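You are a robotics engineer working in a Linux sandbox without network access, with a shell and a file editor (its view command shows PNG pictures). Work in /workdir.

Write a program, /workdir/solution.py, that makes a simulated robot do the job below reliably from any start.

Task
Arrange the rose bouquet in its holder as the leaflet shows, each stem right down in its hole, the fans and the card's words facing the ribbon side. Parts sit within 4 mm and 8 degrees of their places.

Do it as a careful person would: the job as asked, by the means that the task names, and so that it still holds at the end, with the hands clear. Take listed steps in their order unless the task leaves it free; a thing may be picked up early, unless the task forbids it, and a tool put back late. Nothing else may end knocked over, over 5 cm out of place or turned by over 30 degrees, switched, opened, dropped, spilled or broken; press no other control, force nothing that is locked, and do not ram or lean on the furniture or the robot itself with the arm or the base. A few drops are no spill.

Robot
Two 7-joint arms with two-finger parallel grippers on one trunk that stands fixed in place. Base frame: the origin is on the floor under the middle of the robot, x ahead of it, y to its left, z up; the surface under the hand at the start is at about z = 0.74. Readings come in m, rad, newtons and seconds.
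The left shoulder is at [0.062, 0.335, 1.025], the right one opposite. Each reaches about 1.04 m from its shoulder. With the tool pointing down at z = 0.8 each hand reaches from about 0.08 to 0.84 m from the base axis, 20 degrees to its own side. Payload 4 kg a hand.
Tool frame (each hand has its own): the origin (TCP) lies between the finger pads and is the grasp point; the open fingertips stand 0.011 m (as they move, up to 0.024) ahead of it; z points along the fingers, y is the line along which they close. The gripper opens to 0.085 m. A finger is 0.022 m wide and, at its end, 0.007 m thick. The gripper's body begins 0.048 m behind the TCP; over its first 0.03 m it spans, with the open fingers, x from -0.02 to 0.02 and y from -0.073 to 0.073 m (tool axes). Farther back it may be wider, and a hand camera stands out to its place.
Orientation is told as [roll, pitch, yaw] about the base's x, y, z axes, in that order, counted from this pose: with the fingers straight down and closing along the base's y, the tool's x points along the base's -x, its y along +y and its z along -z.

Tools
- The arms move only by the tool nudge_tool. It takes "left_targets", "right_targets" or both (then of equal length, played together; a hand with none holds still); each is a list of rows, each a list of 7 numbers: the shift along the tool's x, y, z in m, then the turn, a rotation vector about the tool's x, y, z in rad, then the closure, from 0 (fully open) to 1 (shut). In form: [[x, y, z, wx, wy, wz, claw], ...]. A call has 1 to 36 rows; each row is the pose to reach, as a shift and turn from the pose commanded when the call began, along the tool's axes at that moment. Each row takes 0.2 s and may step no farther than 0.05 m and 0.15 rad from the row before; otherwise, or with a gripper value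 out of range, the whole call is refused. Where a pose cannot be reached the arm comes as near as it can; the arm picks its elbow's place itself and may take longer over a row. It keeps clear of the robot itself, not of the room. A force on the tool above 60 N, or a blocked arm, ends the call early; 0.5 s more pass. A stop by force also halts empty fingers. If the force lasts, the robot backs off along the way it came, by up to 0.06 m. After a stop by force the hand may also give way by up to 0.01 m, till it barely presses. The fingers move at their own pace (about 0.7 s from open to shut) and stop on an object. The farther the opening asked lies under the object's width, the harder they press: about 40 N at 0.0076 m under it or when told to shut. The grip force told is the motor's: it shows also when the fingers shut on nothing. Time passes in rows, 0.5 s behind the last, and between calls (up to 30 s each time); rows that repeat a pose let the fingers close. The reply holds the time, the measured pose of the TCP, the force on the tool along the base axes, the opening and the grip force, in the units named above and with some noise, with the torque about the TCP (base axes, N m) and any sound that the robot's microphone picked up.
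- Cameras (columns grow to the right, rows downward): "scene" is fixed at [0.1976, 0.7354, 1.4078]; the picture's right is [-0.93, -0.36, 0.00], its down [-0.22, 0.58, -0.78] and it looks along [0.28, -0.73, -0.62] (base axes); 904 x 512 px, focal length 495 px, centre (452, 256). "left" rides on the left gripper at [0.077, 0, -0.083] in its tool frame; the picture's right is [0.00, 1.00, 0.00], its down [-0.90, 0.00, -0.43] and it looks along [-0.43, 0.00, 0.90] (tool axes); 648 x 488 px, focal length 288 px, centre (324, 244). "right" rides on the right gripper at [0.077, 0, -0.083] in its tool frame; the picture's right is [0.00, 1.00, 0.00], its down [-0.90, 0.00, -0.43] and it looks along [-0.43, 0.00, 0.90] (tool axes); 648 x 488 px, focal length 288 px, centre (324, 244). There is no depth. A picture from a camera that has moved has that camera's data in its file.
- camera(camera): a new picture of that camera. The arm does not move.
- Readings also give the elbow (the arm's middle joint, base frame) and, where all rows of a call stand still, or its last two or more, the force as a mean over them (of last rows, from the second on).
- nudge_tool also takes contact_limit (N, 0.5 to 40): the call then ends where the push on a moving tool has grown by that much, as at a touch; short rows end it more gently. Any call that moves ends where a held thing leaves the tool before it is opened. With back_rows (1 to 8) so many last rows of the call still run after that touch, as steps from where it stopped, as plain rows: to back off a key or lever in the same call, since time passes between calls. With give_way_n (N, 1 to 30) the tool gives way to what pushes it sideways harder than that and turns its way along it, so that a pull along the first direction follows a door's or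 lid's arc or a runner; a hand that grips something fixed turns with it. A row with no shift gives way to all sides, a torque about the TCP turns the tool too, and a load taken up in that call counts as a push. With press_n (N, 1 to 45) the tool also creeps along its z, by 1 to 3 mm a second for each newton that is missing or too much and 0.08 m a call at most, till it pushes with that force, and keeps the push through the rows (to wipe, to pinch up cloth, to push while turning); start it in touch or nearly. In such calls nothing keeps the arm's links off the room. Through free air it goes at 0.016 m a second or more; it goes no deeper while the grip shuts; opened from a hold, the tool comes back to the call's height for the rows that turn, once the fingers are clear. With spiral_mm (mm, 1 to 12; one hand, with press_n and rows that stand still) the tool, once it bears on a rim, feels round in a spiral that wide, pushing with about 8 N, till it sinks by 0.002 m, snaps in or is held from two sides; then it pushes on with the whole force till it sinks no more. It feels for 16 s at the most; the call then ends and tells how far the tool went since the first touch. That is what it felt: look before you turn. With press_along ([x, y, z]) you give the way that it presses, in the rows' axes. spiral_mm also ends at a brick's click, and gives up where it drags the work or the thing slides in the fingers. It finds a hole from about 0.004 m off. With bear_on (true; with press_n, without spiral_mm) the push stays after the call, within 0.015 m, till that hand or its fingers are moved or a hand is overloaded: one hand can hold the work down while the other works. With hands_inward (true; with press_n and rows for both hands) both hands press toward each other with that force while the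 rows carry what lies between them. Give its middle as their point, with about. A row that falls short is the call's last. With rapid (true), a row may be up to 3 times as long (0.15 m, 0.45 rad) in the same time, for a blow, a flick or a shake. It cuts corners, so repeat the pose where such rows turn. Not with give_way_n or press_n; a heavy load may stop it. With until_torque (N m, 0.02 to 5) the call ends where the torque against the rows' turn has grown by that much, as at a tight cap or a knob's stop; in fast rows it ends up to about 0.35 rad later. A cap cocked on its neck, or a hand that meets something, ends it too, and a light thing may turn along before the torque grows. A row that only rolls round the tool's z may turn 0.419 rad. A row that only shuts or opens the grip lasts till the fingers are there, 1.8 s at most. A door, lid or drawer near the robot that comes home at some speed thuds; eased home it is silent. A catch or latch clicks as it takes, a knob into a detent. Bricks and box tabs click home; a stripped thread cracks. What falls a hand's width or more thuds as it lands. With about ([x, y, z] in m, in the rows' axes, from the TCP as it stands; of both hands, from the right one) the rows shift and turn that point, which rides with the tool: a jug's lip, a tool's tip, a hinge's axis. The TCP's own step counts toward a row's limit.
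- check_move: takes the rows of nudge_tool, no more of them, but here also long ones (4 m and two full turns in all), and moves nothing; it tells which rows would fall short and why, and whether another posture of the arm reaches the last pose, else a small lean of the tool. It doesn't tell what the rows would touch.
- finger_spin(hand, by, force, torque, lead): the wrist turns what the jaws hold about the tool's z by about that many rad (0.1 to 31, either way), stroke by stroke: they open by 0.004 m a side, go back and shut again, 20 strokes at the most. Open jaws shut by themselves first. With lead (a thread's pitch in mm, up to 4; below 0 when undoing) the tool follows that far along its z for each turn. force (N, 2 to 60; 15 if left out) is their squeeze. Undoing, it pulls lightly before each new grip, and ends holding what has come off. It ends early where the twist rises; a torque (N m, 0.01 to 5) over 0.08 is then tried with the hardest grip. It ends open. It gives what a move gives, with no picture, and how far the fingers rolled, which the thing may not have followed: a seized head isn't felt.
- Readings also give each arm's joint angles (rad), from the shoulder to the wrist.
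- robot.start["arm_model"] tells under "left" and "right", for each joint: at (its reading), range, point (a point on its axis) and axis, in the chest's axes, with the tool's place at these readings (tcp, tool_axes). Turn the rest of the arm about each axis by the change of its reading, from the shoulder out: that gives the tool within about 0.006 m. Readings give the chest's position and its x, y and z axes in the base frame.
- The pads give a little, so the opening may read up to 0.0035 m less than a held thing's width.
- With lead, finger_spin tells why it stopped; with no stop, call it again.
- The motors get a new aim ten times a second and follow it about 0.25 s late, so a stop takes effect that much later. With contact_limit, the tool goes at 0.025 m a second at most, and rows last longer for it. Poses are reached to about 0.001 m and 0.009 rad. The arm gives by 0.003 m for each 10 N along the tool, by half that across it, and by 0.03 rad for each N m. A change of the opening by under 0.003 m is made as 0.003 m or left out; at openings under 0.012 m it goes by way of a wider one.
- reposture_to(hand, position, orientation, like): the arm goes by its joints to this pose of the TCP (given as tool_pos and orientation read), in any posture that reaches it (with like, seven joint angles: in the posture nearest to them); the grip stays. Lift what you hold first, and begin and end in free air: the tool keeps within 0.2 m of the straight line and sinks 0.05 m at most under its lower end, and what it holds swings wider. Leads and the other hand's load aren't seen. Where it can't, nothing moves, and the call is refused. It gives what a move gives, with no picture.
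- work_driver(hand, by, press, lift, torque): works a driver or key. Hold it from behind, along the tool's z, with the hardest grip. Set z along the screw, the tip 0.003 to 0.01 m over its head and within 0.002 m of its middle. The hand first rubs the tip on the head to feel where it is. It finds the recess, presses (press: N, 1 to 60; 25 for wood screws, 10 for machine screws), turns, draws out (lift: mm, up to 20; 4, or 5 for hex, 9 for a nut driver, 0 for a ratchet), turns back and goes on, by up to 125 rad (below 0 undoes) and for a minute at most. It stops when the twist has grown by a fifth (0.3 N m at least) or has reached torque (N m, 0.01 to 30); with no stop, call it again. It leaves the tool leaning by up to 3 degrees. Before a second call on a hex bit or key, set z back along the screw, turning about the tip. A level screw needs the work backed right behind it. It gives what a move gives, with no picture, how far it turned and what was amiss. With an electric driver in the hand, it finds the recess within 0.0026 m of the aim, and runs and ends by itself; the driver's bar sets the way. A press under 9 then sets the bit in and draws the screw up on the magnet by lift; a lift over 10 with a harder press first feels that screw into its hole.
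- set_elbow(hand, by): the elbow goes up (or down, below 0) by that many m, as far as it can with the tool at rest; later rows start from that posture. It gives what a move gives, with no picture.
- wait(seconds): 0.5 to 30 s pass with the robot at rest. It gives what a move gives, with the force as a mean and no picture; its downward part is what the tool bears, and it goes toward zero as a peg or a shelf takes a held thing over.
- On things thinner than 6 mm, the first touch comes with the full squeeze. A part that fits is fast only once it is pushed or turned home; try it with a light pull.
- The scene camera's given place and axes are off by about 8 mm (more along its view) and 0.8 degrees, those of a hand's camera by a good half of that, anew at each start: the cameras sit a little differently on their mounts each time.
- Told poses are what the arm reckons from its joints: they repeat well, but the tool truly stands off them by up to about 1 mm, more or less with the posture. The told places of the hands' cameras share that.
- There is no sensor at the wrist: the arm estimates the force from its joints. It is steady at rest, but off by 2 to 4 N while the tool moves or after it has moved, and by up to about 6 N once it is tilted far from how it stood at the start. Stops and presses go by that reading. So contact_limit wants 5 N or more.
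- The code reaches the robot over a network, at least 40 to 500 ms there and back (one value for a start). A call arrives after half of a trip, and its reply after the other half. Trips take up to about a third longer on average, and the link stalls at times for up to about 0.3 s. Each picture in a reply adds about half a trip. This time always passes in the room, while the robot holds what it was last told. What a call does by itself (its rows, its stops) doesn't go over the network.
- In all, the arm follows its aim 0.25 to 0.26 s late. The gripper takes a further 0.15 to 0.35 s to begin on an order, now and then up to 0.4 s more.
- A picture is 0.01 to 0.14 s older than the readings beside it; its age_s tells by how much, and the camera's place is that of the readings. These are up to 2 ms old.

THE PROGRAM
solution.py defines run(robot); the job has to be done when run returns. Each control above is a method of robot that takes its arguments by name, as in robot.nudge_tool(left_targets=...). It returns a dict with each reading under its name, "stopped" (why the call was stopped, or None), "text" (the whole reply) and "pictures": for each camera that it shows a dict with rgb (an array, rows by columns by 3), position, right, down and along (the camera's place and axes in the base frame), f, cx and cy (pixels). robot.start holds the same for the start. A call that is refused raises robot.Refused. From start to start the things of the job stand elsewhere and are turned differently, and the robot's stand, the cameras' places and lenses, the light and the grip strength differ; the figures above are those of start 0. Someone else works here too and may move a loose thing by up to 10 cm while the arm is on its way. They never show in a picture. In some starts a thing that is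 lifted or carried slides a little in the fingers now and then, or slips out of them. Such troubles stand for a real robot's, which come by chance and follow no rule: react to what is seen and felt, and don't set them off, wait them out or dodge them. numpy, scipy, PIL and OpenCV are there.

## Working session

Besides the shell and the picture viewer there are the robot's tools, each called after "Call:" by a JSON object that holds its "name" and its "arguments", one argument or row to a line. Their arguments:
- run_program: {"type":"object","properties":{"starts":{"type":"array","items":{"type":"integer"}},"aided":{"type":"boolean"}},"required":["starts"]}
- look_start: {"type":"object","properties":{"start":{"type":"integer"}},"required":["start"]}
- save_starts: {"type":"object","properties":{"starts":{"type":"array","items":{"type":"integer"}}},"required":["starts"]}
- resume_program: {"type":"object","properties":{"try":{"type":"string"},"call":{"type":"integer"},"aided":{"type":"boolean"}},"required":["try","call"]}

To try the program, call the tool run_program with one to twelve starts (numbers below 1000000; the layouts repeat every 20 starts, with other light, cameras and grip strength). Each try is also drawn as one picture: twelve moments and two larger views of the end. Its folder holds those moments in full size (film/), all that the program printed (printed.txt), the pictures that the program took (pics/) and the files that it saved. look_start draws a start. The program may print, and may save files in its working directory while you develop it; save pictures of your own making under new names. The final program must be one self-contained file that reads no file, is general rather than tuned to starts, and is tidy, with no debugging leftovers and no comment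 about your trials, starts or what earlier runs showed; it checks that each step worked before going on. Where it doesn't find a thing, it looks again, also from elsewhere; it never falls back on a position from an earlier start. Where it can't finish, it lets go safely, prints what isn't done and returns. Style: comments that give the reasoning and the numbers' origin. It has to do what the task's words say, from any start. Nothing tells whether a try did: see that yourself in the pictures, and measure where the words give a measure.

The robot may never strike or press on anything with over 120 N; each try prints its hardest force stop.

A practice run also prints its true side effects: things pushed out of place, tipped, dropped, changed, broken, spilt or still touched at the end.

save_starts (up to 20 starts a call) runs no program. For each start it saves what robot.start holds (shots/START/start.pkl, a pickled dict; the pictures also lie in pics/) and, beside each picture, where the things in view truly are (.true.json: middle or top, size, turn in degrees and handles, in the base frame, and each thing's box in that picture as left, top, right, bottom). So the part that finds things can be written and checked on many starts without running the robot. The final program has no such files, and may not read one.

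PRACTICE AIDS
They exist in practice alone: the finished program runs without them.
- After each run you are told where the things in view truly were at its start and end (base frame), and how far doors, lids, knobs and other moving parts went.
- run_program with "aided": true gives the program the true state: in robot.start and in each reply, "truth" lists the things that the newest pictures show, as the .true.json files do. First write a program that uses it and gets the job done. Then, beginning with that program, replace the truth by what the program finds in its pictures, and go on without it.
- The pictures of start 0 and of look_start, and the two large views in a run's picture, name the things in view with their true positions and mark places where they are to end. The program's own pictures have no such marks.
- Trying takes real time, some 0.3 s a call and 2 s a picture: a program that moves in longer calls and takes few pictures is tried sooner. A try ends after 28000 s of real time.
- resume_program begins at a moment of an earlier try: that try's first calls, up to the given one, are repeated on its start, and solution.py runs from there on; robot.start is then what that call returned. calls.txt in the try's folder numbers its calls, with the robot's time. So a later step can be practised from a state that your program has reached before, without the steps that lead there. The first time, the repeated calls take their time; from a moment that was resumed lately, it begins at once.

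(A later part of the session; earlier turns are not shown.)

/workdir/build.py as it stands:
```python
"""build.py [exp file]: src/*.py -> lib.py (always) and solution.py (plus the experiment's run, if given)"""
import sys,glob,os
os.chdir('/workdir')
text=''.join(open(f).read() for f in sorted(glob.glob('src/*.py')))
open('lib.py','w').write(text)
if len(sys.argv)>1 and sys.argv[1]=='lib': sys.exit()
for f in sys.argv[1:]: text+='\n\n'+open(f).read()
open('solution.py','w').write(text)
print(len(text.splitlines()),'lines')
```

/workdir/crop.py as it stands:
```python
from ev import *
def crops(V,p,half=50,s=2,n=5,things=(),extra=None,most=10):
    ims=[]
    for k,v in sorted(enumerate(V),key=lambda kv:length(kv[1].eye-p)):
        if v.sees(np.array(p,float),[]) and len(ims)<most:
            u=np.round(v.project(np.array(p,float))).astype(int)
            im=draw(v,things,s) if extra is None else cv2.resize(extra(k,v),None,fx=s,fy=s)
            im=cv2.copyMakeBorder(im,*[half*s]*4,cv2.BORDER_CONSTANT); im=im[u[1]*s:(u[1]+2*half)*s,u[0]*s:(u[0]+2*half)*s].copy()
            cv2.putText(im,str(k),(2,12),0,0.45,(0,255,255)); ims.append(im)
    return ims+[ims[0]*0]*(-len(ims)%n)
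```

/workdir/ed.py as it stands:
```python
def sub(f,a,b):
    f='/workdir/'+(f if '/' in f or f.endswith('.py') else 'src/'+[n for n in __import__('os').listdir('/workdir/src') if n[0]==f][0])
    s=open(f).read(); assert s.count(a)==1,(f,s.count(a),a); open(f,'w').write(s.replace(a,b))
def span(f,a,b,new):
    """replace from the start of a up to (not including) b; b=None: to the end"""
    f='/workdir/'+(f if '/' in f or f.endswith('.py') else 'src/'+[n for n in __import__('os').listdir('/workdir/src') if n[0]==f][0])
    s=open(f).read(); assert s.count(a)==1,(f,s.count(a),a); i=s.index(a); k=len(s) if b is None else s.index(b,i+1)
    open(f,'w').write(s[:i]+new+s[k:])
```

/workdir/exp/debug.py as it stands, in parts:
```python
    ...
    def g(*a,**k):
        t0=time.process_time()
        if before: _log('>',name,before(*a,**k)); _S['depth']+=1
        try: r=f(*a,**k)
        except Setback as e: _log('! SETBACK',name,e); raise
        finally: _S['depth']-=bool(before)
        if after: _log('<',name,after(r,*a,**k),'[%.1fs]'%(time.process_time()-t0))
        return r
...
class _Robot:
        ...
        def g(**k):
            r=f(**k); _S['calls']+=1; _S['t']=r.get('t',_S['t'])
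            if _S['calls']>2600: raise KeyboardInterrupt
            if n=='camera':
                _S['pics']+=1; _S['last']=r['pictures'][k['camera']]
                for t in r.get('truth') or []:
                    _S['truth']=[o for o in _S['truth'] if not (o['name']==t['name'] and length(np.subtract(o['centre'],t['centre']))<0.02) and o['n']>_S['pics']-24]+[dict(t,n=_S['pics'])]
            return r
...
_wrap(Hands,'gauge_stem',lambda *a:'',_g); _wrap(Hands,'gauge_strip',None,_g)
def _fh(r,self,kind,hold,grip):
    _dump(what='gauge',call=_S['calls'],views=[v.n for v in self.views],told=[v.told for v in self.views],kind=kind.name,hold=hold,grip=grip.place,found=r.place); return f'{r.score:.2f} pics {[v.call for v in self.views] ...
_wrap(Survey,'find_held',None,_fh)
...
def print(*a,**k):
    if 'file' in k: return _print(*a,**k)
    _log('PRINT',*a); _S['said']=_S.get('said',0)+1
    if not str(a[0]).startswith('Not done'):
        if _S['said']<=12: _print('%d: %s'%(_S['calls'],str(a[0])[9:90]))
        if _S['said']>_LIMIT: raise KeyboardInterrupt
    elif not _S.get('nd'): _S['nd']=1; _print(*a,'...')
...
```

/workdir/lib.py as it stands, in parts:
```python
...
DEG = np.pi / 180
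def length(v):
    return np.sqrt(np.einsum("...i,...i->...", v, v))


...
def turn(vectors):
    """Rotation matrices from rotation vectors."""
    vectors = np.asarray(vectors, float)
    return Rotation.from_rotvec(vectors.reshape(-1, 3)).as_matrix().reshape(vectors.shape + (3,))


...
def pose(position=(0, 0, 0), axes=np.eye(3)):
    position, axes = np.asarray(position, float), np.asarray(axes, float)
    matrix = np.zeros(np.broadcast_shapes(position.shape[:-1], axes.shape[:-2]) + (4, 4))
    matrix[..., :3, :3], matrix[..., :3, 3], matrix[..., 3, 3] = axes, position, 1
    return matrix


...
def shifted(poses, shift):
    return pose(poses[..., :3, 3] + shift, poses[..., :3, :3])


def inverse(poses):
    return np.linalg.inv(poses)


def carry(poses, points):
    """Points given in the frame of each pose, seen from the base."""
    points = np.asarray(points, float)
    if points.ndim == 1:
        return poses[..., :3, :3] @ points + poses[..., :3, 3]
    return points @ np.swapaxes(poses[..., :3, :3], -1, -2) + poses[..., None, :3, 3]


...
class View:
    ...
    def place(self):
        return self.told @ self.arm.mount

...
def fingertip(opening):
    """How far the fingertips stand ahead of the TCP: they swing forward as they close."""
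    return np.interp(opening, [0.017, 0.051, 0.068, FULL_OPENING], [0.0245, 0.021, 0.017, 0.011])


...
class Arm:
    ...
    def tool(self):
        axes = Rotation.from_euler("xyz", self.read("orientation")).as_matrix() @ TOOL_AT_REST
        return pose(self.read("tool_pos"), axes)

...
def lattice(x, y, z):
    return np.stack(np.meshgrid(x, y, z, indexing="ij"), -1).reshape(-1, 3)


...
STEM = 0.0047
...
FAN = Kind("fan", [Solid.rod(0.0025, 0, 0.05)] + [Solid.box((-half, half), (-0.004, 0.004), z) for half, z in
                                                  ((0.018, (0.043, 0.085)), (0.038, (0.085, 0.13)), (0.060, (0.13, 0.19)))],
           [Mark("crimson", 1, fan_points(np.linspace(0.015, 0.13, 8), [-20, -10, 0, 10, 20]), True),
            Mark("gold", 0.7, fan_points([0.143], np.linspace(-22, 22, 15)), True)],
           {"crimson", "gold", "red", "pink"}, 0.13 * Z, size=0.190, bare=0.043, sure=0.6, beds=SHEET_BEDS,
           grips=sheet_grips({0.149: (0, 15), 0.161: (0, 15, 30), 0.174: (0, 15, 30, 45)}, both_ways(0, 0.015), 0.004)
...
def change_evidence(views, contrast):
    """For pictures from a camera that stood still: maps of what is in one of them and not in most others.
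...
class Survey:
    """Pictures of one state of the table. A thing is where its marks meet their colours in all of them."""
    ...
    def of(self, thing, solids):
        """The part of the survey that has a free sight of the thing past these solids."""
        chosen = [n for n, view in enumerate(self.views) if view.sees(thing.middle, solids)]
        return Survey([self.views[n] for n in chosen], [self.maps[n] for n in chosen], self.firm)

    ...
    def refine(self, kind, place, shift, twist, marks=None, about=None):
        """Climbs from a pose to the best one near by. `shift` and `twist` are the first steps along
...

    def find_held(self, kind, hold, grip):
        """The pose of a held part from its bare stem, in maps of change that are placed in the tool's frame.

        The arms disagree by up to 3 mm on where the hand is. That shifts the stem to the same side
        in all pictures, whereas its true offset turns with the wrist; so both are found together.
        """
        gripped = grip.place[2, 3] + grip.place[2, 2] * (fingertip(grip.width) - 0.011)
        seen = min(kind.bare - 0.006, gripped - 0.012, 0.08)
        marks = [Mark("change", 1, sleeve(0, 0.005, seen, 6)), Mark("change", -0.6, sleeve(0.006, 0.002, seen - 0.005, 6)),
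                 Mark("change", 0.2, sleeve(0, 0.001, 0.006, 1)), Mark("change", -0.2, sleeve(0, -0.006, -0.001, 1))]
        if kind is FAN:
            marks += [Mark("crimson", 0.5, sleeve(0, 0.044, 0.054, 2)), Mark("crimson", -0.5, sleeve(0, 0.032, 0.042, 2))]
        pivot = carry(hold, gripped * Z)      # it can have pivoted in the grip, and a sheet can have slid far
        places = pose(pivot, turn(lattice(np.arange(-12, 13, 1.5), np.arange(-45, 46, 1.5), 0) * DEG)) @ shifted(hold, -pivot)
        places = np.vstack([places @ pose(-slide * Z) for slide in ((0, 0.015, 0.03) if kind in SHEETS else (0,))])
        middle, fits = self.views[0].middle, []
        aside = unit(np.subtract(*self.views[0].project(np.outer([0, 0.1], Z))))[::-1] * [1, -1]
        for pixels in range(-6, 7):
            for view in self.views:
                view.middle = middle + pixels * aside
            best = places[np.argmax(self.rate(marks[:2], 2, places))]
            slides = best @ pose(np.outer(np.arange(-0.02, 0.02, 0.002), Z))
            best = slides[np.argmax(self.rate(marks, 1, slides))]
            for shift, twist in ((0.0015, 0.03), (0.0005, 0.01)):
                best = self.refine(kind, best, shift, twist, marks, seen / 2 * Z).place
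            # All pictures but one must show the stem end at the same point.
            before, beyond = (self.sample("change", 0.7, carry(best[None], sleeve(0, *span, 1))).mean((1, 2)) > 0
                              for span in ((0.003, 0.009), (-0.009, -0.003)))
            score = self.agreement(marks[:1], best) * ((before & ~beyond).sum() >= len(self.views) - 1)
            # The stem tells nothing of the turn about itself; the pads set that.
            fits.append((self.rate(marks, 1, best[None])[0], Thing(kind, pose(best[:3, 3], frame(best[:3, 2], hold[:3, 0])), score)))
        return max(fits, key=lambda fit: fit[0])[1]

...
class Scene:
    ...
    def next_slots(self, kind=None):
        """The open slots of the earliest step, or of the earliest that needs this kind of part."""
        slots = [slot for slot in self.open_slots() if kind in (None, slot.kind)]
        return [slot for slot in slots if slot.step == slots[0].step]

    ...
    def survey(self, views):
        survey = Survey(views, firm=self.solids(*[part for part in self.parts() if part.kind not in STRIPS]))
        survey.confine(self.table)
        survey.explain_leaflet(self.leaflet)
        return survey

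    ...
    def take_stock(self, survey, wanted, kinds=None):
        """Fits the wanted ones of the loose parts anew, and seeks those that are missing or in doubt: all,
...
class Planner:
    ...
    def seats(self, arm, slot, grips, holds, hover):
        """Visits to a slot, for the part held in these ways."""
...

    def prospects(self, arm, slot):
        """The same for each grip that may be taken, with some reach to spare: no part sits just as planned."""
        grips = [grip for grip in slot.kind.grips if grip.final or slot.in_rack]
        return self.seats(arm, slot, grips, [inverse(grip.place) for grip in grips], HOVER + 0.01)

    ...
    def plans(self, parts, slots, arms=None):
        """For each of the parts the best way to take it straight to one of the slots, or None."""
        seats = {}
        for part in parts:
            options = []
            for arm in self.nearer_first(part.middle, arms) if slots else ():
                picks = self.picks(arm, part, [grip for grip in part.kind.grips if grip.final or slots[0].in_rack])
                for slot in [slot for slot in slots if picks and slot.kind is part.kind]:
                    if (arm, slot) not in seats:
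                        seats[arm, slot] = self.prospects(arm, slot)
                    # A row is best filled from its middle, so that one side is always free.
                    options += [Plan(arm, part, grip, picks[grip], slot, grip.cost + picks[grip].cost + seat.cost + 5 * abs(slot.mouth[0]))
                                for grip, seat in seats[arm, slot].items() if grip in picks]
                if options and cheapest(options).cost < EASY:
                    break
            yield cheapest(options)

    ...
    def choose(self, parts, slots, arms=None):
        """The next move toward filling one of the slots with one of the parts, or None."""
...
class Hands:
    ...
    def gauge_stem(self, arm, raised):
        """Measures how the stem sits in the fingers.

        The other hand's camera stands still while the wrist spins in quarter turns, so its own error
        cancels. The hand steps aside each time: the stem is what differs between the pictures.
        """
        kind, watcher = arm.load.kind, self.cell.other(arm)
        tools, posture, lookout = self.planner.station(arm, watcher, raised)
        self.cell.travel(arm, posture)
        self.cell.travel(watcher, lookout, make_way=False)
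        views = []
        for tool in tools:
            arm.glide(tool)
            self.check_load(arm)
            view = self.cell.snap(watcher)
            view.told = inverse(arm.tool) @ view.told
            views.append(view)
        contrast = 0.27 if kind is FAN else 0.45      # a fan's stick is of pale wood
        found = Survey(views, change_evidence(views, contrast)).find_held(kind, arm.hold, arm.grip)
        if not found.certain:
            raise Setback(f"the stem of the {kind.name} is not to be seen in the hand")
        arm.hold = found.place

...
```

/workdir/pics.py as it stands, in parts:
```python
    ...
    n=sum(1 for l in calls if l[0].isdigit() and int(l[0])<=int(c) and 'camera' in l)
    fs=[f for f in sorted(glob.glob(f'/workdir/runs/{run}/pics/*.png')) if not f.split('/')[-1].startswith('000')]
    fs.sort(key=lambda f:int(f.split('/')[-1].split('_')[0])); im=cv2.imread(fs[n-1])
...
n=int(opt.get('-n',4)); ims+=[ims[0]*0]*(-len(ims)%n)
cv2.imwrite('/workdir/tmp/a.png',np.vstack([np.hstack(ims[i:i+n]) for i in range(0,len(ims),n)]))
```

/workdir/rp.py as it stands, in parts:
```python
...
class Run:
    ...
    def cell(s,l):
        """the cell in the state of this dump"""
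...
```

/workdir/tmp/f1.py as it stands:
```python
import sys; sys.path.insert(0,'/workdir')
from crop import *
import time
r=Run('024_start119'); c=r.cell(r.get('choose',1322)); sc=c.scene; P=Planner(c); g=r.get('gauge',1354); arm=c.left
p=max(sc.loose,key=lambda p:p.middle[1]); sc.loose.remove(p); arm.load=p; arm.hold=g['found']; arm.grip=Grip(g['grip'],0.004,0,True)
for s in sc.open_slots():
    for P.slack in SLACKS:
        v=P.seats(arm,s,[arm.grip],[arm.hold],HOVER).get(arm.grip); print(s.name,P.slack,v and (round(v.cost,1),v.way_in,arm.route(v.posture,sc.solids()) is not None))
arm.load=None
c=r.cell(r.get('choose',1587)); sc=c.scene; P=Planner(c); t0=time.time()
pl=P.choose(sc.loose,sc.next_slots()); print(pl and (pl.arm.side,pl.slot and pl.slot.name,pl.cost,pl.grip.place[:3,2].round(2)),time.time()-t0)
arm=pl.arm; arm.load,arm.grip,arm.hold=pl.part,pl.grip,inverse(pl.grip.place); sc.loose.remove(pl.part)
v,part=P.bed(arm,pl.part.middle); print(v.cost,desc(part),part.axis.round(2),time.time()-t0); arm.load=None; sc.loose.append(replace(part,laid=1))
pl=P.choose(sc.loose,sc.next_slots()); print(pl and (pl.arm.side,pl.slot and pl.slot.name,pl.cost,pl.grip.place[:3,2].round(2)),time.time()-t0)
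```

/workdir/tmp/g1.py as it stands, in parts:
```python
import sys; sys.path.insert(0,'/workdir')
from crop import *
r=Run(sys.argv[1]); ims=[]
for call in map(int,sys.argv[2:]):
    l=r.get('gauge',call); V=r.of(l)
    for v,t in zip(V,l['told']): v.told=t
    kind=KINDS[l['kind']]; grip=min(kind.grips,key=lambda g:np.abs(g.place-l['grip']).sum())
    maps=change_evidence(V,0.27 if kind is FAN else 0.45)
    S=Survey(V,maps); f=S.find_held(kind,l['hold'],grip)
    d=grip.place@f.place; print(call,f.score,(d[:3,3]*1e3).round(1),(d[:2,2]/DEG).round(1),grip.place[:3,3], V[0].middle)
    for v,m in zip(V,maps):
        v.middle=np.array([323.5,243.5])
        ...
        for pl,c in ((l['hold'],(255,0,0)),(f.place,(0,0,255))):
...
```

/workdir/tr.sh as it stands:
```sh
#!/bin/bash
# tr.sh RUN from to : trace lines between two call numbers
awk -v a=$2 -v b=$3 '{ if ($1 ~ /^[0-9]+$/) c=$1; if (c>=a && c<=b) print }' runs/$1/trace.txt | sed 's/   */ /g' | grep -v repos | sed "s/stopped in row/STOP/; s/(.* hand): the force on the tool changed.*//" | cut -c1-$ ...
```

```bash
cd /workdir && cat > tmp/f2.py <<'EOF'
import sys; sys.path.insert(0,'/workdir')
from crop import *
import time
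r=Run('025_start124'); l=r.get('stock',1303); c=r.cell(l); V=r.of(l); sc=c.scene; sc.take_stock(sc.survey(V),[]); P=Planner(c); t0=time.time()
pl=P.choose(sc.loose,sc.next_slots()); print(pl and (pl.arm.side,pl.slot and pl.slot.name,pl.cost,pl.grip.place[:3,2].round(2),pl.grip.place[:3,3],pl.grip.width),time.time()-t0)
EOF
python3 tmp/f2.py; ./tr.sh 025_start129 1592 2000 150 | grep -v "wait\|follow\|take_stock\|> choose\|measure_h" | head -90
```

```text
('left', 'fan in socket 1', np.float64(1.2672399546143263), array([-0.26,  0.  , -0.97]), array([ 0.0035, -0.    ,  0.162 ]), 0.004) 0.5614924430847168
1592 2808.5 < find_held -0.00 pics [1586, 1588, 1590, 1592] [0.8s]
1592 2808.5 ! SETBACK gauge_stem the stem of the fan is not to be seen in the hand
1592 2808.5 PRINT Setback: the stem of the fan is not to be seen in the hand
1592 2808.5 > lay_down 
1599 2852.8 l nudge 6.0 [0.5511 0.659 0.9408] F [-0.5 0.8 2.6] w4.2 g32 STOP 6 
1599 2852.8 > let_go off [ 0.5 -1.1 36.3] mm
1600 2854.3 l nudge [0.5511 0.659 0.9407] F [-0.4 0.8 1.8] w12.9 g0 
1601 2857.2 < lay_down fan@[0.551 0.66 0.835] t0 s1.00 [268.4s]
1601 2857.2 < choose left fan@[0.565 0.452 0.843] t2 s0.78 slant 0 w0.004 cost 0.5 -> fan in socket 1 [0.6s]
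1601 2857.2 > inspect left
1610 2868.1 > look_closely left fan@[0.565 0.452 0.843] t2 s0.78
 fan@[0.566 0.452 0.843] t2 s0.88 [0.1s]
1619 2879.4 < choose left fan@[0.566 0.452 0.843] t2 s0.88 slant 0 w0.004 cost 0.4 -> fan in socket 1 [0.7s]
1619 2879.4 > pick fan [0.564 0.4525 0.9105]
1620 2881.5 l nudge [0.5691 0.4713 1.0419] F [ 0.2 1.1 -0.5] w16.0 g0 
1626 2888.9 < still_there True 0.00 fan@[0.566 0.452 0.843] t2 s0.88 [0.0s]
1627 2892.3 l nudge 6.0 [0.5636 0.4529 0.9225] F [1.1 1.7 0.5] w16.0 g0 
1628 2894.5 l nudge 6.0 [0.564 0.452 0.9103] F [1.4 2. 0.9] w16.0 g0 
1630 2897.1 l nudge [0.5635 0.452 0.9104] F [-0.3 1.3 0.6] w4.2 g32 
1631 2900.7 > gauge_stem 
1648 2928.4 < find_held 0.93 pics [1642, 1644, 1646, 1648] [0.7s]
1648 2928.4 < gauge_stem tip [0.9 0.3 0.1] tilt [-1. -0.9] fan@[0.593 0.34 1.05 ] t1 s0.00 [1.6s]
1648 2928.4 > seat fan in socket 1 goal [0.4177 0.223 0.78 ]
1656 2946.8 l nudge 6.0 [0.4196 0.2257 0.9788] F [-1.3 1.1 -0.4] w4.2 g32 
1657 2947.8 l nudge 6.0 [0.4198 0.2252 0.9796] F [-1.3 2.3 -0.1] w4.2 g32 
1659 2953.4 l nudge 6.0 [0.4188 0.2257 0.9569] F [-2. 1.7 0.6] w4.2 g32 
1660 2956.9 l nudge 7.0 [0.4195 0.2258 0.9373] F [-2.6 2.1 1.8] w4.2 g32 STOP 14 
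1661 2957.9 > let_go off [-0.2 0.6 -4.3] mm
1662 2959.6 l nudge [0.4198 0.2253 0.9383] F [-0.9 1.1 -0.3] w12.9 g0 
1663 2962.4 < choose left fan@[0.551 0.66 0.835] t0 s1.00 slant 0 w0.004 cost 0.5 -> fan in socket 2 [0.4s]
1663 2962.4 > inspect left
1675 2977.2 > look_closely left fan@[0.551 0.66 0.835] t0 s1.00
 NEW fan@[0.591 0.657 0.744] t90 s0.92 [0.9s]
1690 2997.1 < choose left fan@[0.591 0.657 0.744] t90 s0.92 slant 0 w0.0047 cost 5.8 -> LAY [19.0s]
1690 2997.1 < choose left fan@[0.591 0.657 0.744] t90 s0.92 slant 0 w0.0047 cost 5.8 -> LAY [19.5s]
1690 2997.1 > look_closely left fan@[0.591 0.657 0.744] t90 s0.92
 fan@[0.592 0.655 0.742] t90 s0.90 [0.1s]
1702 3039.6 < choose left fan@[0.592 0.655 0.742] t90 s0.90 slant 0 w0.0047 cost 6.1 -> LAY [19.7s]
1702 3039.6 > pick fan [0.5282 0.6458 0.765 ]
1703 3060.8 l nudge [0.6168 0.625 0.904 ] F [-0.7 1.1 -0.8] w16.0 g0 
1707 3064.8 < still_there True 0.75 fan@[0.592 0.655 0.742] t90 s0.90 [0.1s]
1708 3068.5 l nudge 6.0 [0.529 0.646 0.7773] F [0.4 1.4 0.3] w16.0 g0 
1709 3070.7 l nudge 6.0 [0.5289 0.6461 0.7648] F [0.4 1.9 2.1] w16.0 g0 
1711 3073.5 l nudge [0.5288 0.646 0.7648] F [-0.4 2.7 1. ] w4.6 g32 
1712 3077.1 > lay_down 
1718 3106.6 l nudge 6.0 [0.5107 0.6083 0.7857] F [-1.7 1.3 1.4] w4.6 g32 
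1719 3109.6 l nudge 6.0 [0.5104 0.6082 0.7668] F [-0.9 0.7 1.5] w4.6 g32 
1719 3109.6 > let_go off [-0.4 0. -1.2] mm
1720 3111.2 l nudge [0.5111 0.6081 0.7659] F [0.1 2.8 1.5] w12.9 g0 
1721 3114.2 < lay_down fan@[0.451 0.634 0.743] t90 s1.00 [19.3s]
1721 3114.2 < choose left fan@[0.451 0.634 0.743] t90 s1.00 slant 0 w0.0047 cost 8.3 -> fan in the rack [19.4s]
1721 3114.2 > inspect left
1733 3151.0 > look_closely left fan@[0.451 0.634 0.743] t90 s1.00
 fan@[0.454 0.631 0.744] t90 s0.93 [0.1s]
1751 3173.1 < choose left fan@[0.454 0.631 0.744] t90 s0.93 slant 0 w0.0047 cost 8.3 -> fan in the rack [18.4s]
1751 3173.1 > pick fan [0.4984 0.6118 0.767 ]
1752 3193.1 l nudge [0.4403 0.6527 0.9062] F [-0.5 1.9 0. ] w16.0 g0 
1756 3196.3 < still_there True 0.81 fan@[0.454 0.631 0.744] t90 s0.93 [0.0s]
1757 3199.9 l nudge 6.0 [0.4921 0.6144 0.7756] F [-1.2 1.1 1.7] w16.0 g0 
1758 3202.0 l nudge 6.0 [0.4967 0.6127 0.7709] F [-2.4 1.2 2.7] w16.0 g0 STOP 7 
1760 3204.8 l nudge [0.4952 0.6132 0.7711] F [-0.9 1.3 1.9] w0.0 g29 
1765 3210.9 l nudge [0.4952 0.6132 0.7712] F [-0.7 1. 2.5] w16.0 g0 
1766 3213.1 ! SETBACK pick the fingers shut to 0 mm on the fan
1766 3213.1 PRINT Setback: the fingers shut to 0 mm on the fan
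1766 3213.1 > look_closely left fan@[0.454 0.631 0.744] t90 s0.00
 fan@[0.502 0.656 0.745] t83 s0.75 [0.1s]
1784 3231.2 < choose None [2.0s]
1784 3231.2 PRINT Setback: no part for the fan in socket 2 can be gripped
1784 3231.2 > survey_table 
 fan@[0.51 0.647 0.744] t91 s0.92 [0.2s]
1847 3289.7 < choose left fan@[0.51 0.647 0.744] t91 s0.92 slant 0 w0.0047 cost 8.2 -> fan in the rack [18.6s]
1847 3289.7 > inspect left
1859 3325.6 > look_closely left fan@[0.51 0.647 0.744] t91 s0.92
 fan@[0.51 0.644 0.744] t90 s0.92 [0.1s]
1874 3345.4 < choose left fan@[0.51 0.644 0.744] t90 s0.92 slant 0 w0.0047 cost 8.2 -> fan in the rack [17.6s]
1874 3345.4 > pick fan [0.5556 0.6263 0.767 ]
1881 3369.5 < still_there True 0.80 fan@[0.51 0.644 0.744] t90 s0.92 [0.1s]
1882 3373.1 l nudge 6.0 [0.5489 0.629 0.7764] F [-3. 0.5 2.1] w16.0 g0 
1883 3375.3 l nudge 6.0 [0.5552 0.6269 0.7668] F [-2.1 0.6 1.2] w16.0 g0 
1885 3378.0 l nudge [0.5551 0.627 0.767 ] F [-2. 0.6 1.2] w7.2 g34 
1886 3381.8 > seat fan in the rack goal [ 0.4232 -0.0996 0.748 ]
1895 3402.4 l nudge 6.0 [ 0.4432 -0.0876 0.8234] F [-0.8 1.9 -2.2] w7.2 g34 
1896 3403.4 l nudge 6.0 [ 0.444 -0.088 0.8235] F [-1.2 2.1 -2.6] w7.2 g34 
1898 3406.4 l nudge 6.0 [ 0.4437 -0.0878 0.8222] F [-2.4 1.7 -0.8] w7.2 g34 STOP 6 
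1901 3410.1 l nudge 6.0 [ 0.4467 -0.0879 0.8222] F [-1.5 2.3 -2. ] w6.8 g35 STOP 5 
1904 3413.7 l nudge 6.0 [ 0.4444 -0.0849 0.822 ] F [-0.9 1.9 -0.9] w6.8 g34 STOP 5 
1907 3417.4 l nudge 6.0 [ 0.4425 -0.0855 0.822 ] F [-1.9 2.9 -0.4] w6.8 g35 STOP 6 
1910 3424.1 l nudge 6.0 [ 0.4404 -0.0882 0.8015] F [-1.8 2.7 -1.1] w6.8 g34 
1911 3425.1 > let_go off [-3.1 -0.4 4.9] mm
1912 3426.7 l nudge [ 0.4405 -0.0881 0.8031] F [-2.8 2.4 -2.6] w12.9 g0 
```

```bash
cd /workdir && ./tr.sh 025_start128 670 712 150 | grep -v "wait\|follow\|take_stock\|> choose\|measure_h" | head -30; echo; ./tr.sh 025_start127 1455 1570 150 | grep -v "wait\|follow\|take_stock\|> choose\|measure_h" | head -60; echo; ./tr.sh 025_start129 1245 1345 150 | grep -v "wait\|follow\|take_stock\|> choose" | head -60
```

```text
 671 1120.9 > look_closely right white@[ 0.43 -0.269 0.802] t1 s0.86 err[-0.2 -0.1 -0. ] tt2
 red r@[ 0.437 -0.347 0.802] t2 s0.90 err[ 0.4 0.4 -0. ] tt2
 white@[ 0.43 -0.268 0.802] t1 s0.77 err[-0.4 0.5 -0. ] tt2 [0.1s]
 686 1140.3 < choose right white@[ 0.43 -0.268 0.802] t1 s0.77 err[-0.4 0.5 -0. ] tt2 slant 0 w0.041 cost 0.6 -> white rose in hole 3 of the middle ro
 686 1140.3 > pick white rose [ 0.4285 -0.2679 0.855 ]
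 687 1145.1 r nudge [ 0.4413 -0.2838 1.0063] F [-1. 1. -0.6] w50.8 g0 
 691 1149.0 < still_there True 0.91 white@[ 0.43 -0.268 0.802] t1 s0.77 err[-0.4 0.5 -0. ] tt2 [0.1s]
 692 1153.0 r nudge 6.0 [ 0.4282 -0.2679 0.867 ] F [-1.3 0.3 1.1] w50.8 g0 
 693 1155.3 r nudge 6.0 [ 0.4292 -0.2678 0.8546] F [ 0.1 -0.3 2.1] w50.8 g0 
 695 1158.3 r nudge [ 0.4292 -0.2678 0.8549] F [ 0.2 -0.5 2.7] w41.3 g36 
 696 1162.3 > gauge_stem 
 703 1176.7 r nudge [ 0.6094 -0.0918 1.0024] F [ 0.4 -0.3 1.7] w0.0 g21 STOP 8 (right hand): the held thing left the tool; the comma
 707 1181.6 ! SETBACK gauge_stem the white rose is no longer in the right hand
 707 1181.6 PRINT Setback: the white rose is no longer in the right hand
 711 1186.5 > survey_table 

1458 2655.4 r nudge 6.0 [ 0.5372 -0.152 0.892 ] F [ 1. -1.4 -1.2] w4.8 g21 
1459 2656.4 r nudge 6.0 [ 0.5373 -0.152 0.8923] F [ 1. -1.3 -1.3] w4.8 g21 
1461 2663.4 r nudge 6.0 [ 0.537 -0.1521 0.8613] F [ 1.1 0.2 -1.7] w4.8 g21 
1462 2664.4 > let_go off [-0. -0. 9.3] mm
1463 2665.9 r nudge [ 0.5371 -0.1521 0.8623] F [ 0.8 0.7 -2.1] w12.7 g0 
1464 2668.9 < choose right eucal@[ 0.582 -0.207 0.757] t87 s0.84 err[ 4.1 1. -0.5] tt93 slant -115 w0.034 cost 5.6 -> LAY [2.0s]
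1464 2668.9 > look_closely right eucal@[ 0.582 -0.207 0.757] t87 s0.84 err[ 4.1 1. -0.5] tt93
 card@[ 0.586 -0.415 0.828] t5 s0.76 err[-0.1 -0.9 -0.3] tt5
 eucal@[ 0.577 -0.209 0.757] t93 s0.91 err[-1. -1.4 -1.2] tt93 [0.1s]
1476 2685.2 < choose right eucal@[ 0.577 -0.209 0.757] t93 s0.91 err[-1. -1.4 -1.2] tt93 slant 115 w0.034 cost 6.2 -> LAY [1.5s]
1476 2685.2 > pick eucalyptus sprig [ 0.5775 -0.2074 0.7664]
1477 2688.9 r nudge [ 0.5528 -0.2588 0.9122] F [ 1.7 -0.1 0.4] w44.0 g0 
1481 2693.4 < still_there True 0.94 eucal@[ 0.577 -0.209 0.757] t93 s0.91 err[-1. -1.4 -1.2] tt93 [0.0s]
1482 2697.0 r nudge 6.0 [ 0.5766 -0.2123 0.7776] F [1.6 0.3 0.1] w44.0 g0 
1483 2699.0 r nudge 6.0 [ 0.578 -0.2094 0.7717] F [2.1 0.3 1.7] w44.0 g0 STOP 7 
1485 2702.3 ! SETBACK pick the fingers met something on their way to the eucalyptus sprig
1485 2702.3 PRINT Setback: the fingers met something on their way to the eucalyptus sprig
1485 2702.3 > look_closely right eucal@[ 0.577 -0.209 0.757] t93 s0.00 err[-1. -1.4 -1.2] tt93
 eucal@[ 0.577 -0.209 0.757] t93 s0.90 err[-1. -1.4 -1.2] tt93 [0.1s]
1503 2725.0 < choose right eucal@[ 0.577 -0.209 0.757] t93 s0.90 err[-1. -1.4 -1.2] tt93 slant -115 w0.034 cost 6.0 -> LAY [1.8s]
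1503 2725.0 > pick eucalyptus sprig [ 0.5773 -0.2074 0.7665]
1508 2731.2 < still_there True 1.00 eucal@[ 0.577 -0.209 0.757] t93 s0.90 err[-1. -1.4 -1.2] tt93 [0.0s]
1509 2734.6 r nudge 6.0 [ 0.5766 -0.2113 0.7778] F [ 2. -0.4 1.8] w44.0 g0 
1510 2736.8 r nudge 6.0 [ 0.5774 -0.2101 0.7711] F [ 0.9 -0.5 0.6] w44.0 g0 STOP 8 
1512 2740.1 ! SETBACK pick the fingers met something on their way to the eucalyptus sprig
1512 2740.1 PRINT Setback: the fingers met something on their way to the eucalyptus sprig
1512 2740.1 > look_closely right eucal@[ 0.577 -0.209 0.757] t93 s0.00 err[-1. -1.4 -1.2] tt93
 eucal@[ 0.577 -0.209 0.757] t93 s0.90 err[-1.3 -1.2 -1.2] tt93 [0.1s]
1527 2756.8 < choose right eucal@[ 0.577 -0.209 0.757] t93 s0.90 err[-1.3 -1.2 -1.2] tt93 slant 115 w0.034 cost 6.9 -> LAY [1.8s]
1527 2756.8 > pick eucalyptus sprig [ 0.5769 -0.2072 0.7665]
1532 2764.3 < still_there True 0.94 eucal@[ 0.577 -0.209 0.757] t93 s0.90 err[-1.3 -1.2 -1.2] tt93 [0.0s]
1533 2767.7 r nudge 6.0 [ 0.5755 -0.2118 0.7778] F [ 2. 1.9 -0.1] w44.0 g0 
1534 2769.8 r nudge 6.0 [ 0.5767 -0.2081 0.7711] F [1.5 0.7 1.2] w44.0 g0 STOP 8 
1536 2772.4 r nudge [ 0.5764 -0.2084 0.7721] F [1.2 0.1 1.9] w36.0 g24 
1537 2776.1 > lay_down 
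1543 2808.4 r nudge 6.0 [ 0.4886 -0.6001 0.7868] F [ 1. 1.5 -0.7] w36.0 g24 
1544 2811.5 r nudge 6.0 [ 0.4907 -0.6004 0.7715] F [-0.8 2.6 -0.3] w24.4 g24 STOP 12 
1544 2811.5 > let_go off [ 2. -0.3 3.2] mm
1545 2813.0 r nudge [ 0.4894 -0.5996 0.7716] F [-1.1 2.5 0.6] w39.6 g0 
1546 2815.8 < lay_down eucal@[ 0.49 -0.6 0.757] t92 s1.00 [17.5s]
1546 2815.8 < choose right eucal@[ 0.49 -0.6 0.757] t92 s1.00 slant 65 w0.0047 cost 6.7 -> eucalyptus sprig in the rack [29.5s]
1546 2815.8 > inspect right
1555 2855.2 > look_closely right eucal@[ 0.49 -0.6 0.757] t92 s1.00 err[0.4 4.4 1.6] tt92
 eucal@[ 0.489 -0.605 0.754] t92 s0.92 err[-1.2 -0.8 -1.3] tt92 [0.1s]
1567 2870.3 < choose right eucal@[ 0.489 -0.605 0.754] t92 s0.92 err[-1.2 -0.8 -1.3] tt92 slant 65 w0.0047 cost 6.7 -> eucalyptus sprig in the rack [2
1567 2870.3 > pick eucalyptus sprig [ 0.5128 -0.5963 0.7715]
1568 2901.5 r nudge [ 0.4358 -0.6142 0.9114] F [2. 0. 0.9] w15.5 g0 

1248 2247.6 < still_there True 1.00 eucal@[ 0.626 -0.057 0.755] t92 s0.92 err[ 0. -0.7 0.1] tt92 [0.1s]
1249 2251.0 l nudge 6.0 [ 0.6282 -0.0829 0.7864] F [-0.9 0.2 0.9] w16.3 g0 
1250 2253.4 l nudge 6.0 [ 0.6286 -0.0864 0.7742] F [-0.2 0.9 -0.4] w16.3 g0 
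1252 2256.0 l nudge [ 0.6281 -0.0866 0.7744] F [-0.5 2.5 0.1] w4.9 g32 
1253 2259.8 > gauge_stem 
1270 2288.1 < find_held 0.75 pics [1264, 1266, 1268, 1270] [0.6s]
1270 2288.1 < gauge_stem tip [ 0.3 -1.7 0.1] tilt [1.7 8.4] eucal@[0.613 0.314 0.986] t80 s0.00 err[ 9.2 4.5 -3. ] tt79 [1.8s]
1270 2288.1 > seat eucalyptus sprig in hole 1 of the back row goal [0.3947 0.1868 0.794 ]
1281 2309.1 l nudge 6.0 [0.3894 0.2066 0.8851] F [-2.1 2. 0.2] w4.9 g33 
1282 2310.1 l nudge 6.0 [0.388 0.2063 0.8841] F [-2. 1.1 -0.2] w4.9 g32 
1284 2316.5 l nudge 6.0 [0.3874 0.206 0.8604] F [-2.4 1.1 0.5] w4.9 g33 STOP 24 
1287 2325.2 l nudge 6.0 [0.3907 0.2058 0.8605] F [-2.7 2.1 -1. ] w4.9 g33 STOP 24 
1290 2333.6 l nudge 6.0 [0.3901 0.2081 0.8612] F [-3.1 1. 0.9] w4.9 g32 STOP 23 
1293 2341.8 l nudge 6.0 [0.3867 0.2089 0.8608] F [-1. 1.8 0.4] w4.9 g33 STOP 23 
1296 2350.2 l nudge 6.0 [0.3863 0.2064 0.8623] F [-0.1 2.2 0.4] w4.9 g32 STOP 22 
1299 2356.4 l nudge 6.0 [0.3865 0.204 0.8722] F [-2.9 1.8 1.1] w4.9 g32 STOP 13 
1302 2362.8 l nudge 6.0 [0.3897 0.2032 0.8695] F [-1.8 0.5 0.7] w4.9 g33 STOP 16 
1304 2369.4 ! SETBACK seat the eucalyptus sprig in hole 1 of the back row did not go down
1304 2369.4 PRINT Setback: the eucalyptus sprig in hole 1 of the back row did not go down
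1304 2369.4 > inspect left
1315 2383.9 < measure_holes holde@[0.487 0.151 0.775] t0 s0.59 err[-0.1 -1.3 -0. ] tt0 12:[-1.4 -0. ] 14:[-1.6 -0.1] 15:[ 0. -0.] 16:[-0. -0.] [0.1s]
1315 2383.9 > gauge_stem 
1329 2404.7 < find_held 0.76 pics [1323, 1325, 1327, 1329] [0.6s]
1329 2404.7 < gauge_stem tip [-0.7 -0.2 -1.8] tilt [2.3 1.2] eucal@[0.618 0.407 0.977] t80 s0.00 err[-2.4 0.3 -3.9] tt78 [1.5s]
1329 2404.7 > seat eucalyptus sprig in hole 1 of the back row goal [0.3938 0.1878 0.794 ]
1339 2427.5 l nudge 6.0 [0.3924 0.2068 0.8871] F [-3.1 1.6 -0.1] w4.9 g33 
1340 2428.5 l nudge 6.0 [0.392 0.2078 0.8874] F [-3.6 2. -0.6] w4.9 g32 
1342 2435.7 l nudge 6.0 [0.3918 0.207 0.8549] F [-3.3 0.7 0.7] w4.9 g33 
1343 2436.7 > let_go off [-0.5 -0.1 7.1] mm
1344 2438.9 l nudge [0.3917 0.207 0.8561] F [-3.4 1.2 0.6] w12.5 g0 
1345 2441.9 < choose right card@[ 0.584 -0.261 0.828] t2 s0.74 err[-4.4 -4.3 -0. ] tt5 slant -15 w0.002 cost 0.4 -> card in hole 3 of the back row [0.
1345 2441.9 > inspect right
```

```bash
cd /workdir && python3 - <<'EOF'
from ed import *
sub('e','''        places = pose(pivot, turn(lattice(np.arange(-12, 13, 1.5), np.arange(-45, 46, 1.5), 0) * DEG)) @ shifted(hold, -pivot)
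''','''        free = np.array([0.1, 1, 0.1] if grip.width <= STEM else [1, 1, 1])      # what is thin stays flat between the pads
        places = pose(pivot, turn(lattice(np.arange(-12, 13, 1.5), np.arange(-45, 46, 1.5), 0) * free * DEG)) @ shifted(hold, -pivot)
''')
sub('e','best = self.refine(kind, best, shift, twist, marks, seen / 2 * Z).place','best = self.refine(kind, best, shift, twist * free, marks, seen / 2 * Z).place')
sub('h','''                    if (arm, slot) not in seats:
                        seats[arm, slot] = self.prospects(arm, slot)
''','''                    if (arm, slot) not in seats:
                        seats[arm, slot] = self.prospects(arm, slot, list(picks) if len(parts) == 1 else None)
''')
sub('h','''    def prospects(self, arm, slot):
        """The same for each grip that may be taken, with some reach to spare: no part sits just as planned."""
        grips = [grip for grip in slot.kind.grips if grip.final or slot.in_rack]
''','''    def prospects(self, arm, slot, grips=None):
        """The same for these grips, or all that may be taken, with some reach to spare: no part sits just as planned."""
        grips = grips or [grip for grip in slot.kind.grips if grip.final or slot.in_rack]
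''')
EOF
python3 build.py lib; cat > tmp/g2.py <<'EOF'
import sys; sys.path.insert(0,'/workdir')
from crop import *
for name in sys.argv[1:]:
    r=Run(name)
    for l in r.all('gauge'):
        kind=KINDS[l['kind']]; grip=min(kind.grips,key=lambda g:np.abs(g.place-l['grip']).sum())
        if grip.width>STEM: continue
        V=r.of(l)
        for v,t in zip(V,l['told']): v.told=t
        sn=V[-1].snap; tool=sn['tools']['left' if sn['side']=='right' else 'right']
        f=Survey(V,change_evidence(V,0.27 if kind is FAN else 0.45)).find_held(kind,l['hold'],grip)
        s=f'{name[-3:]} {l["call"]} {kind.name[:4]} s{f.score:.2f}'
        for pl in (l['found'],f.place):
            d=grip.place@pl; c=carry(tool@pl,kind.size/2*Z); tr=[t for t in sn['truth'] if kind.name[:3] in t['name'] and length(c-t['centre'])<0.05 and t['n']==sn['n']]
            s+=f' | tip{(d[:3,3]*1e3).round(1)} tilt{(d[:2,2]/DEG).round(1)}'+(f' e{((c-tr[0]["centre"])@tool[:3,:3]*1e3).round(1)}' if tr else '')
        print(s,flush=True)
EOF
(python3 tmp/g2.py 025_start124 025_start125 025_start126 024_start116 > tmp/o1 &  python3 tmp/g2.py 025_start127 025_start128 025_start129 024_start117 > tmp/o2; wait); cat tmp/o1 tmp/o2 | sed 's/  */ /g'; time python3 tmp/f1.py
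```

```text
124 1053 euca s0.84 | tip[ 0.3 -0.7 -1.5] tilt[0.2 6. ] e[-0.7 7.9 1. ] | tip[ 0.3 0.3 -2. ] tilt[0.2 0.1] e[-0.7 0.6 1.1]
124 1110 card s0.93 | tip[ 1. -0. 1.2] tilt[-1.7 -0. ] e[ 0.2 0.8 -1.6] | tip[ 1.1 -0.1 1.2] tilt[-1.7 0. ] e[ 0.2 0.8 -1.6]
124 1173 fan s0.92 | tip[-1.1 -0.4 0.8] tilt[2.6 1.2] | tip[-0.9 0.1 0.7] tilt[2.1 0. ]
125 1117 card s0.93 | tip[-1. 0.4 -1. ] tilt[ 0.1 -0.1] e[-0.1 -0.6 0.5] | tip[-1. 0.4 -0.9] tilt[ 0.1 -0.1] e[-0.1 -0.7 0.4]
125 1182 fan s0.93 | tip[-0.4 -0.1 0.7] tilt[0. 0.6] | tip[-0.6 -0.1 0.7] tilt[0.3 0.5]
125 1244 fan s0.93 | tip[ 2.2 0.6 -0.1] tilt[-2.2 -0.6] e[-1.4 0.5 1.8] | tip[ 2.2 0.6 -0.1] tilt[-2.1 -0.4] e[-1.3 0.3 1.8]
126 895 euca s0.85 | tip[-2.1 0.4 -0.3] tilt[-0.2 0.8] e[-0.5 1.2 1.7] | tip[-2.1 0.5 -0.2] tilt[-0.2 -0. ] e[-0.4 0.2 1.7]
126 1001 euca s0.75 | tip[1.2 0.4 1. ] tilt[ 1.3 -0.7] e[-1. -0.8 1.6] | tip[1.1 0.4 0.8] tilt[ 1.7 -0.6] e[-1.1 -0.8 2.1]
126 1063 card s0.93 | tip[ 1.2 -0.1 0.6] tilt[-0.4 -0. ] e[ 0.5 -0.4 -0.7] | tip[1.3 0.1 0.6] tilt[-0.5 -0.2] e[ 0.6 -0.5 -0.7]
126 1118 fan s0.93 | tip[1.8 0.1 2.6] tilt[-0.6 0.5] | tip[1.8 0.2 2.6] tilt[-0.6 0.4]
126 1186 fan s0.93 | tip[-0.3 -1.2 1.9] tilt[0.1 0.6] | tip[-0.3 -1.1 1.8] tilt[-0. 0.2]
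116 1166 card s0.93 | tip[-0.7 0.3 -0.9] tilt[ 0.4 -0.2] e[-0.3 -0.4 1.4] | tip[-0.7 0.3 -0.9] tilt[ 0.4 -0.1] e[-0.2 -0.3 1.4]
116 1231 fan s0.92 | tip[ 1.9 -0.7 0.4] tilt[0.8 0.8] e[ 0.4 -0.3 1.6] | tip[ 1.9 -0.5 0.4] tilt[0.9 0.2] e[0.6 0.5 1.7]
116 1292 fan s0.92 | tip[1.3 0.5 1.8] tilt[ 0.5 -0.6] | tip[2. 0.8 1.6] tilt[-0.5 -0.3]
127 1450 euca s0.83 | tip[ 1.2 0.5 -3.7] tilt[-1. -5.6] e[-0.1 -7.6 1.1] | tip[ 1.1 -0.3 -3.9] tilt[-0.9 0.2] e[-0.3 -0.4 1.1]
127 1699 card s0.93 | tip[-0.2 0.3 0.6] tilt[ 0.2 -0. ] e[ 0.4 -0.1 -1.6] | tip[-0.1 0.3 0.6] tilt[ 0.2 -0. ] e[ 0.4 -0.1 -1.6]
127 1770 fan s0.93 | tip[ 1.7 -0. -1.3] tilt[-0.3 -0.4] | tip[ 1.7 -0.1 -1.3] tilt[-0.4 -0.2]
127 1829 fan s0.93 | tip[ 1.2 0.2 -0.4] tilt[-0.3 -0. ] | tip[ 1.2 0.3 -0.4] tilt[-0.3 -0.3]
128 1304 card s0.93 | tip[ 0.8 -0.1 1.5] tilt[-1.1 0.1] e[-0.7 0.1 -1.7] | tip[ 0.8 -0.1 1.5] tilt[-1.1 0.1] e[-0.7 0.1 -1.7]
128 1372 fan s0.93 | tip[1.5 0.2 0.8] tilt[-0.6 -0.2] | tip[1.5 0.2 0.8] tilt[-0.6 -0.1]
128 1441 fan s0.93 | tip[-0.7 0.2 0.9] tilt[ 0.6 -0.9] | tip[-0.7 0.1 0.9] tilt[ 0.2 -0.3]
129 1270 euca s0.68 | tip[ 0.3 -1.7 0.1] tilt[1.7 8.4] e[ 0.5 10.2 3. ] | tip[ 0.3 -0.6 0.3] tilt[1.3 0.6] e[-0.4 0.6 2.3]
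129 1329 euca s0.68 | tip[-0.7 -0.2 -1.8] tilt[2.3 1.2] e[1.9 1.4 3.9] | tip[-0.9 0.4 -1.7] tilt[0.6 7.9] e[ 2.9 11.3 1.6]
129 1395 card s0.93 | tip[-7.7 -0.1 -0.7] tilt[3.9 0.2] e[ 0.8 -0.5 0.1] | tip[-7.7 -0. -0.6] tilt[3.9 0.1] e[ 0.8 -0.5 0.1]
129 1465 fan s0.93 | tip[ 48.9 -16.6 32.9] tilt[-32.6 24.9] | tip[ 2.2 0.2 -32.1] tilt[-0.2 0.2]
129 1480 fan s0.93 | tip[57.7 6.2 37.3] tilt[-30.1 -8.3] | tip[ 1.4 0.2 -32.6] tilt[ 1.2 -0.4]
129 1495 fan s0.93 | tip[ 50.1 -12.1 33.9] tilt[-33.2 18.8] | tip[ 1.7 0.5 -32.3] tilt[ 0.4 -0.3]
129 1516 fan s0.93 | tip[-60.7 11.3 61.4] tilt[ 29.3 -11.8] | tip[ 2.1 0.4 -32.3] tilt[-0.6 -0.2]
129 1547 fan s0.93 | tip[ 50.3 -16. 32.6] tilt[-37.3 24. ] | tip[ -0.2 0.2 -32.5] tilt[1.4 0.2]
129 1562 fan s0.93 | tip[58.9 4.6 40.3] tilt[-31.5 -4.9] | tip[ 0.2 -0.1 -32.5] tilt[0.7 0. ]
129 1574 fan s0.93 | tip[ 46.7 -10.3 36.6] tilt[-24.5 16.6] | tip[ 0.1 0.6 -32.3] tilt[ 0.7 -0.1]
129 1592 fan s0.93 | tip[72.9 23.6 36.1] tilt[-17.9 6.2] | tip[ 0.8 0.8 -33.1] tilt[-0.9 -0.1]
129 1648 fan s0.93 | tip[0.9 0.3 0.1] tilt[-1. -0.9] | tip[1.1 0. 0.1] tilt[-1.3 -0.4]
129 1961 fan s0.93 | tip[-2.9 -0.1 1. ] tilt[1.3 0.2] | tip[-3.1 0.2 1. ] tilt[ 1.7 -0.3]
117 1056 euca s0.91 | tip[ 0.5 -0.2 -1.2] tilt[-1.6 -3.2] e[ 1. -4.5 -2.4] | tip[ 0.4 -1.1 -1.2] tilt[-0.9 -0.1] e[ 0.5 -1.2 -1.8]
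117 1361 card s0.93 | tip[-0.2 0.3 1. ] tilt[0. 0.5] e[ 0.3 1.1 -0.3] | tip[-0.1 0.4 1. ] tilt[0. 0.5] e[ 0.3 1. -0.3]
117 1425 card s0.93 | tip[0.5 0.2 1. ] tilt[-0.4 -0.1] e[ 0.6 -0.6 -0.1] | tip[ 0.5 -0. 0.8] tilt[-0.4 0.2] e[ 0.5 -0.4 0. ]
117 1488 fan s0.93 | tip[-0.4 1.4 0.5] tilt[ 1. -2.1] | tip[-0.4 1. 0.5] tilt[ 0.8 -1.1]
117 1562 fan s0.93 | tip[ 0.5 -0.3 1.3] tilt[-1.2 0.1] | tip[ 0.5 -0.3 1.2] tilt[-1.2 0.1]
fan in socket 1 0 None
fan in socket 1 0.004 (np.float64(0.0), array([0.   , 0.   , 0.108]), True)
fan in socket 1 0.009 (np.float64(0.0), array([0.   , 0.   , 0.056]), True)
fan in socket 2 0 None
fan in socket 2 0.004 None
fan in socket 2 0.009 None
('left', None, np.float64(3.2449245440945202), array([-0.  , -1.  , -0.09])) 2.3356120586395264
0.7439456064745267 fan@[0.502 0.553 0.743] t90 s1.00 [-0.78  0.62  0.  ] 3.948906898498535
('left', 'fan in the rack', np.float64(6.164917607652265), array([-0.  , -0.87, -0.5 ])) 5.7914299964904785
real	0m8.295s
user	0m8.041s
sys	0m0.252s
```

```bash
cd /workdir && python3 - <<'EOF'
from ed import *
sub('e','def find_held(self, kind, hold, grip):','def find_held(self, kind, grip):')
sub('e','''        gripped = grip.place[2, 3] + grip.place[2, 2] * (fingertip(grip.width) - 0.011)
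''','''        hold, gripped = inverse(grip.place), grip.place[2, 3] + grip.place[2, 2] * (fingertip(grip.width) - 0.011)
''')
sub('i','.find_held(kind, arm.hold, arm.grip)','.find_held(kind, arm.grip)')
sub('exp/debug.py','def _fh(r,self,kind,hold,grip):','def _fh(r,self,kind,grip):')
sub('exp/debug.py','kind=kind.name,hold=hold,grip','kind=kind.name,hold=inverse(grip.place),grip')
EOF
sed -i "s/find_held(kind,l\['hold'\],grip)/find_held(kind,grip)/" tmp/g1.py tmp/g2.py
cat > ends.py <<'EOF'
"""ends.py RUN... : the last four pictures of each run -> tmp/a.png"""
import sys,glob,cv2,numpy as np
rows=[]
for run in sys.argv[1:]:
    fs=[f for f in glob.glob(f'/workdir/runs/{run}/pics/*.png')]; fs.sort(key=lambda f:int(f.split('/')[-1].split('_')[0]))
    ims=[cv2.resize(cv2.imread(f)[0:380,94:554],None,fx=0.85,fy=0.85,interpolation=cv2.INTER_AREA) for f in fs[-4:]]
    cv2.putText(ims[0],run,(3,14),0,0.5,(0,255,255)); rows.append(np.hstack(ims))
cv2.imwrite('/workdir/tmp/a.png',np.vstack(rows))
EOF
python3 ends.py 025_start125 025_start126 025_start127 025_start128 025_start129
```

```text
(no output)
```

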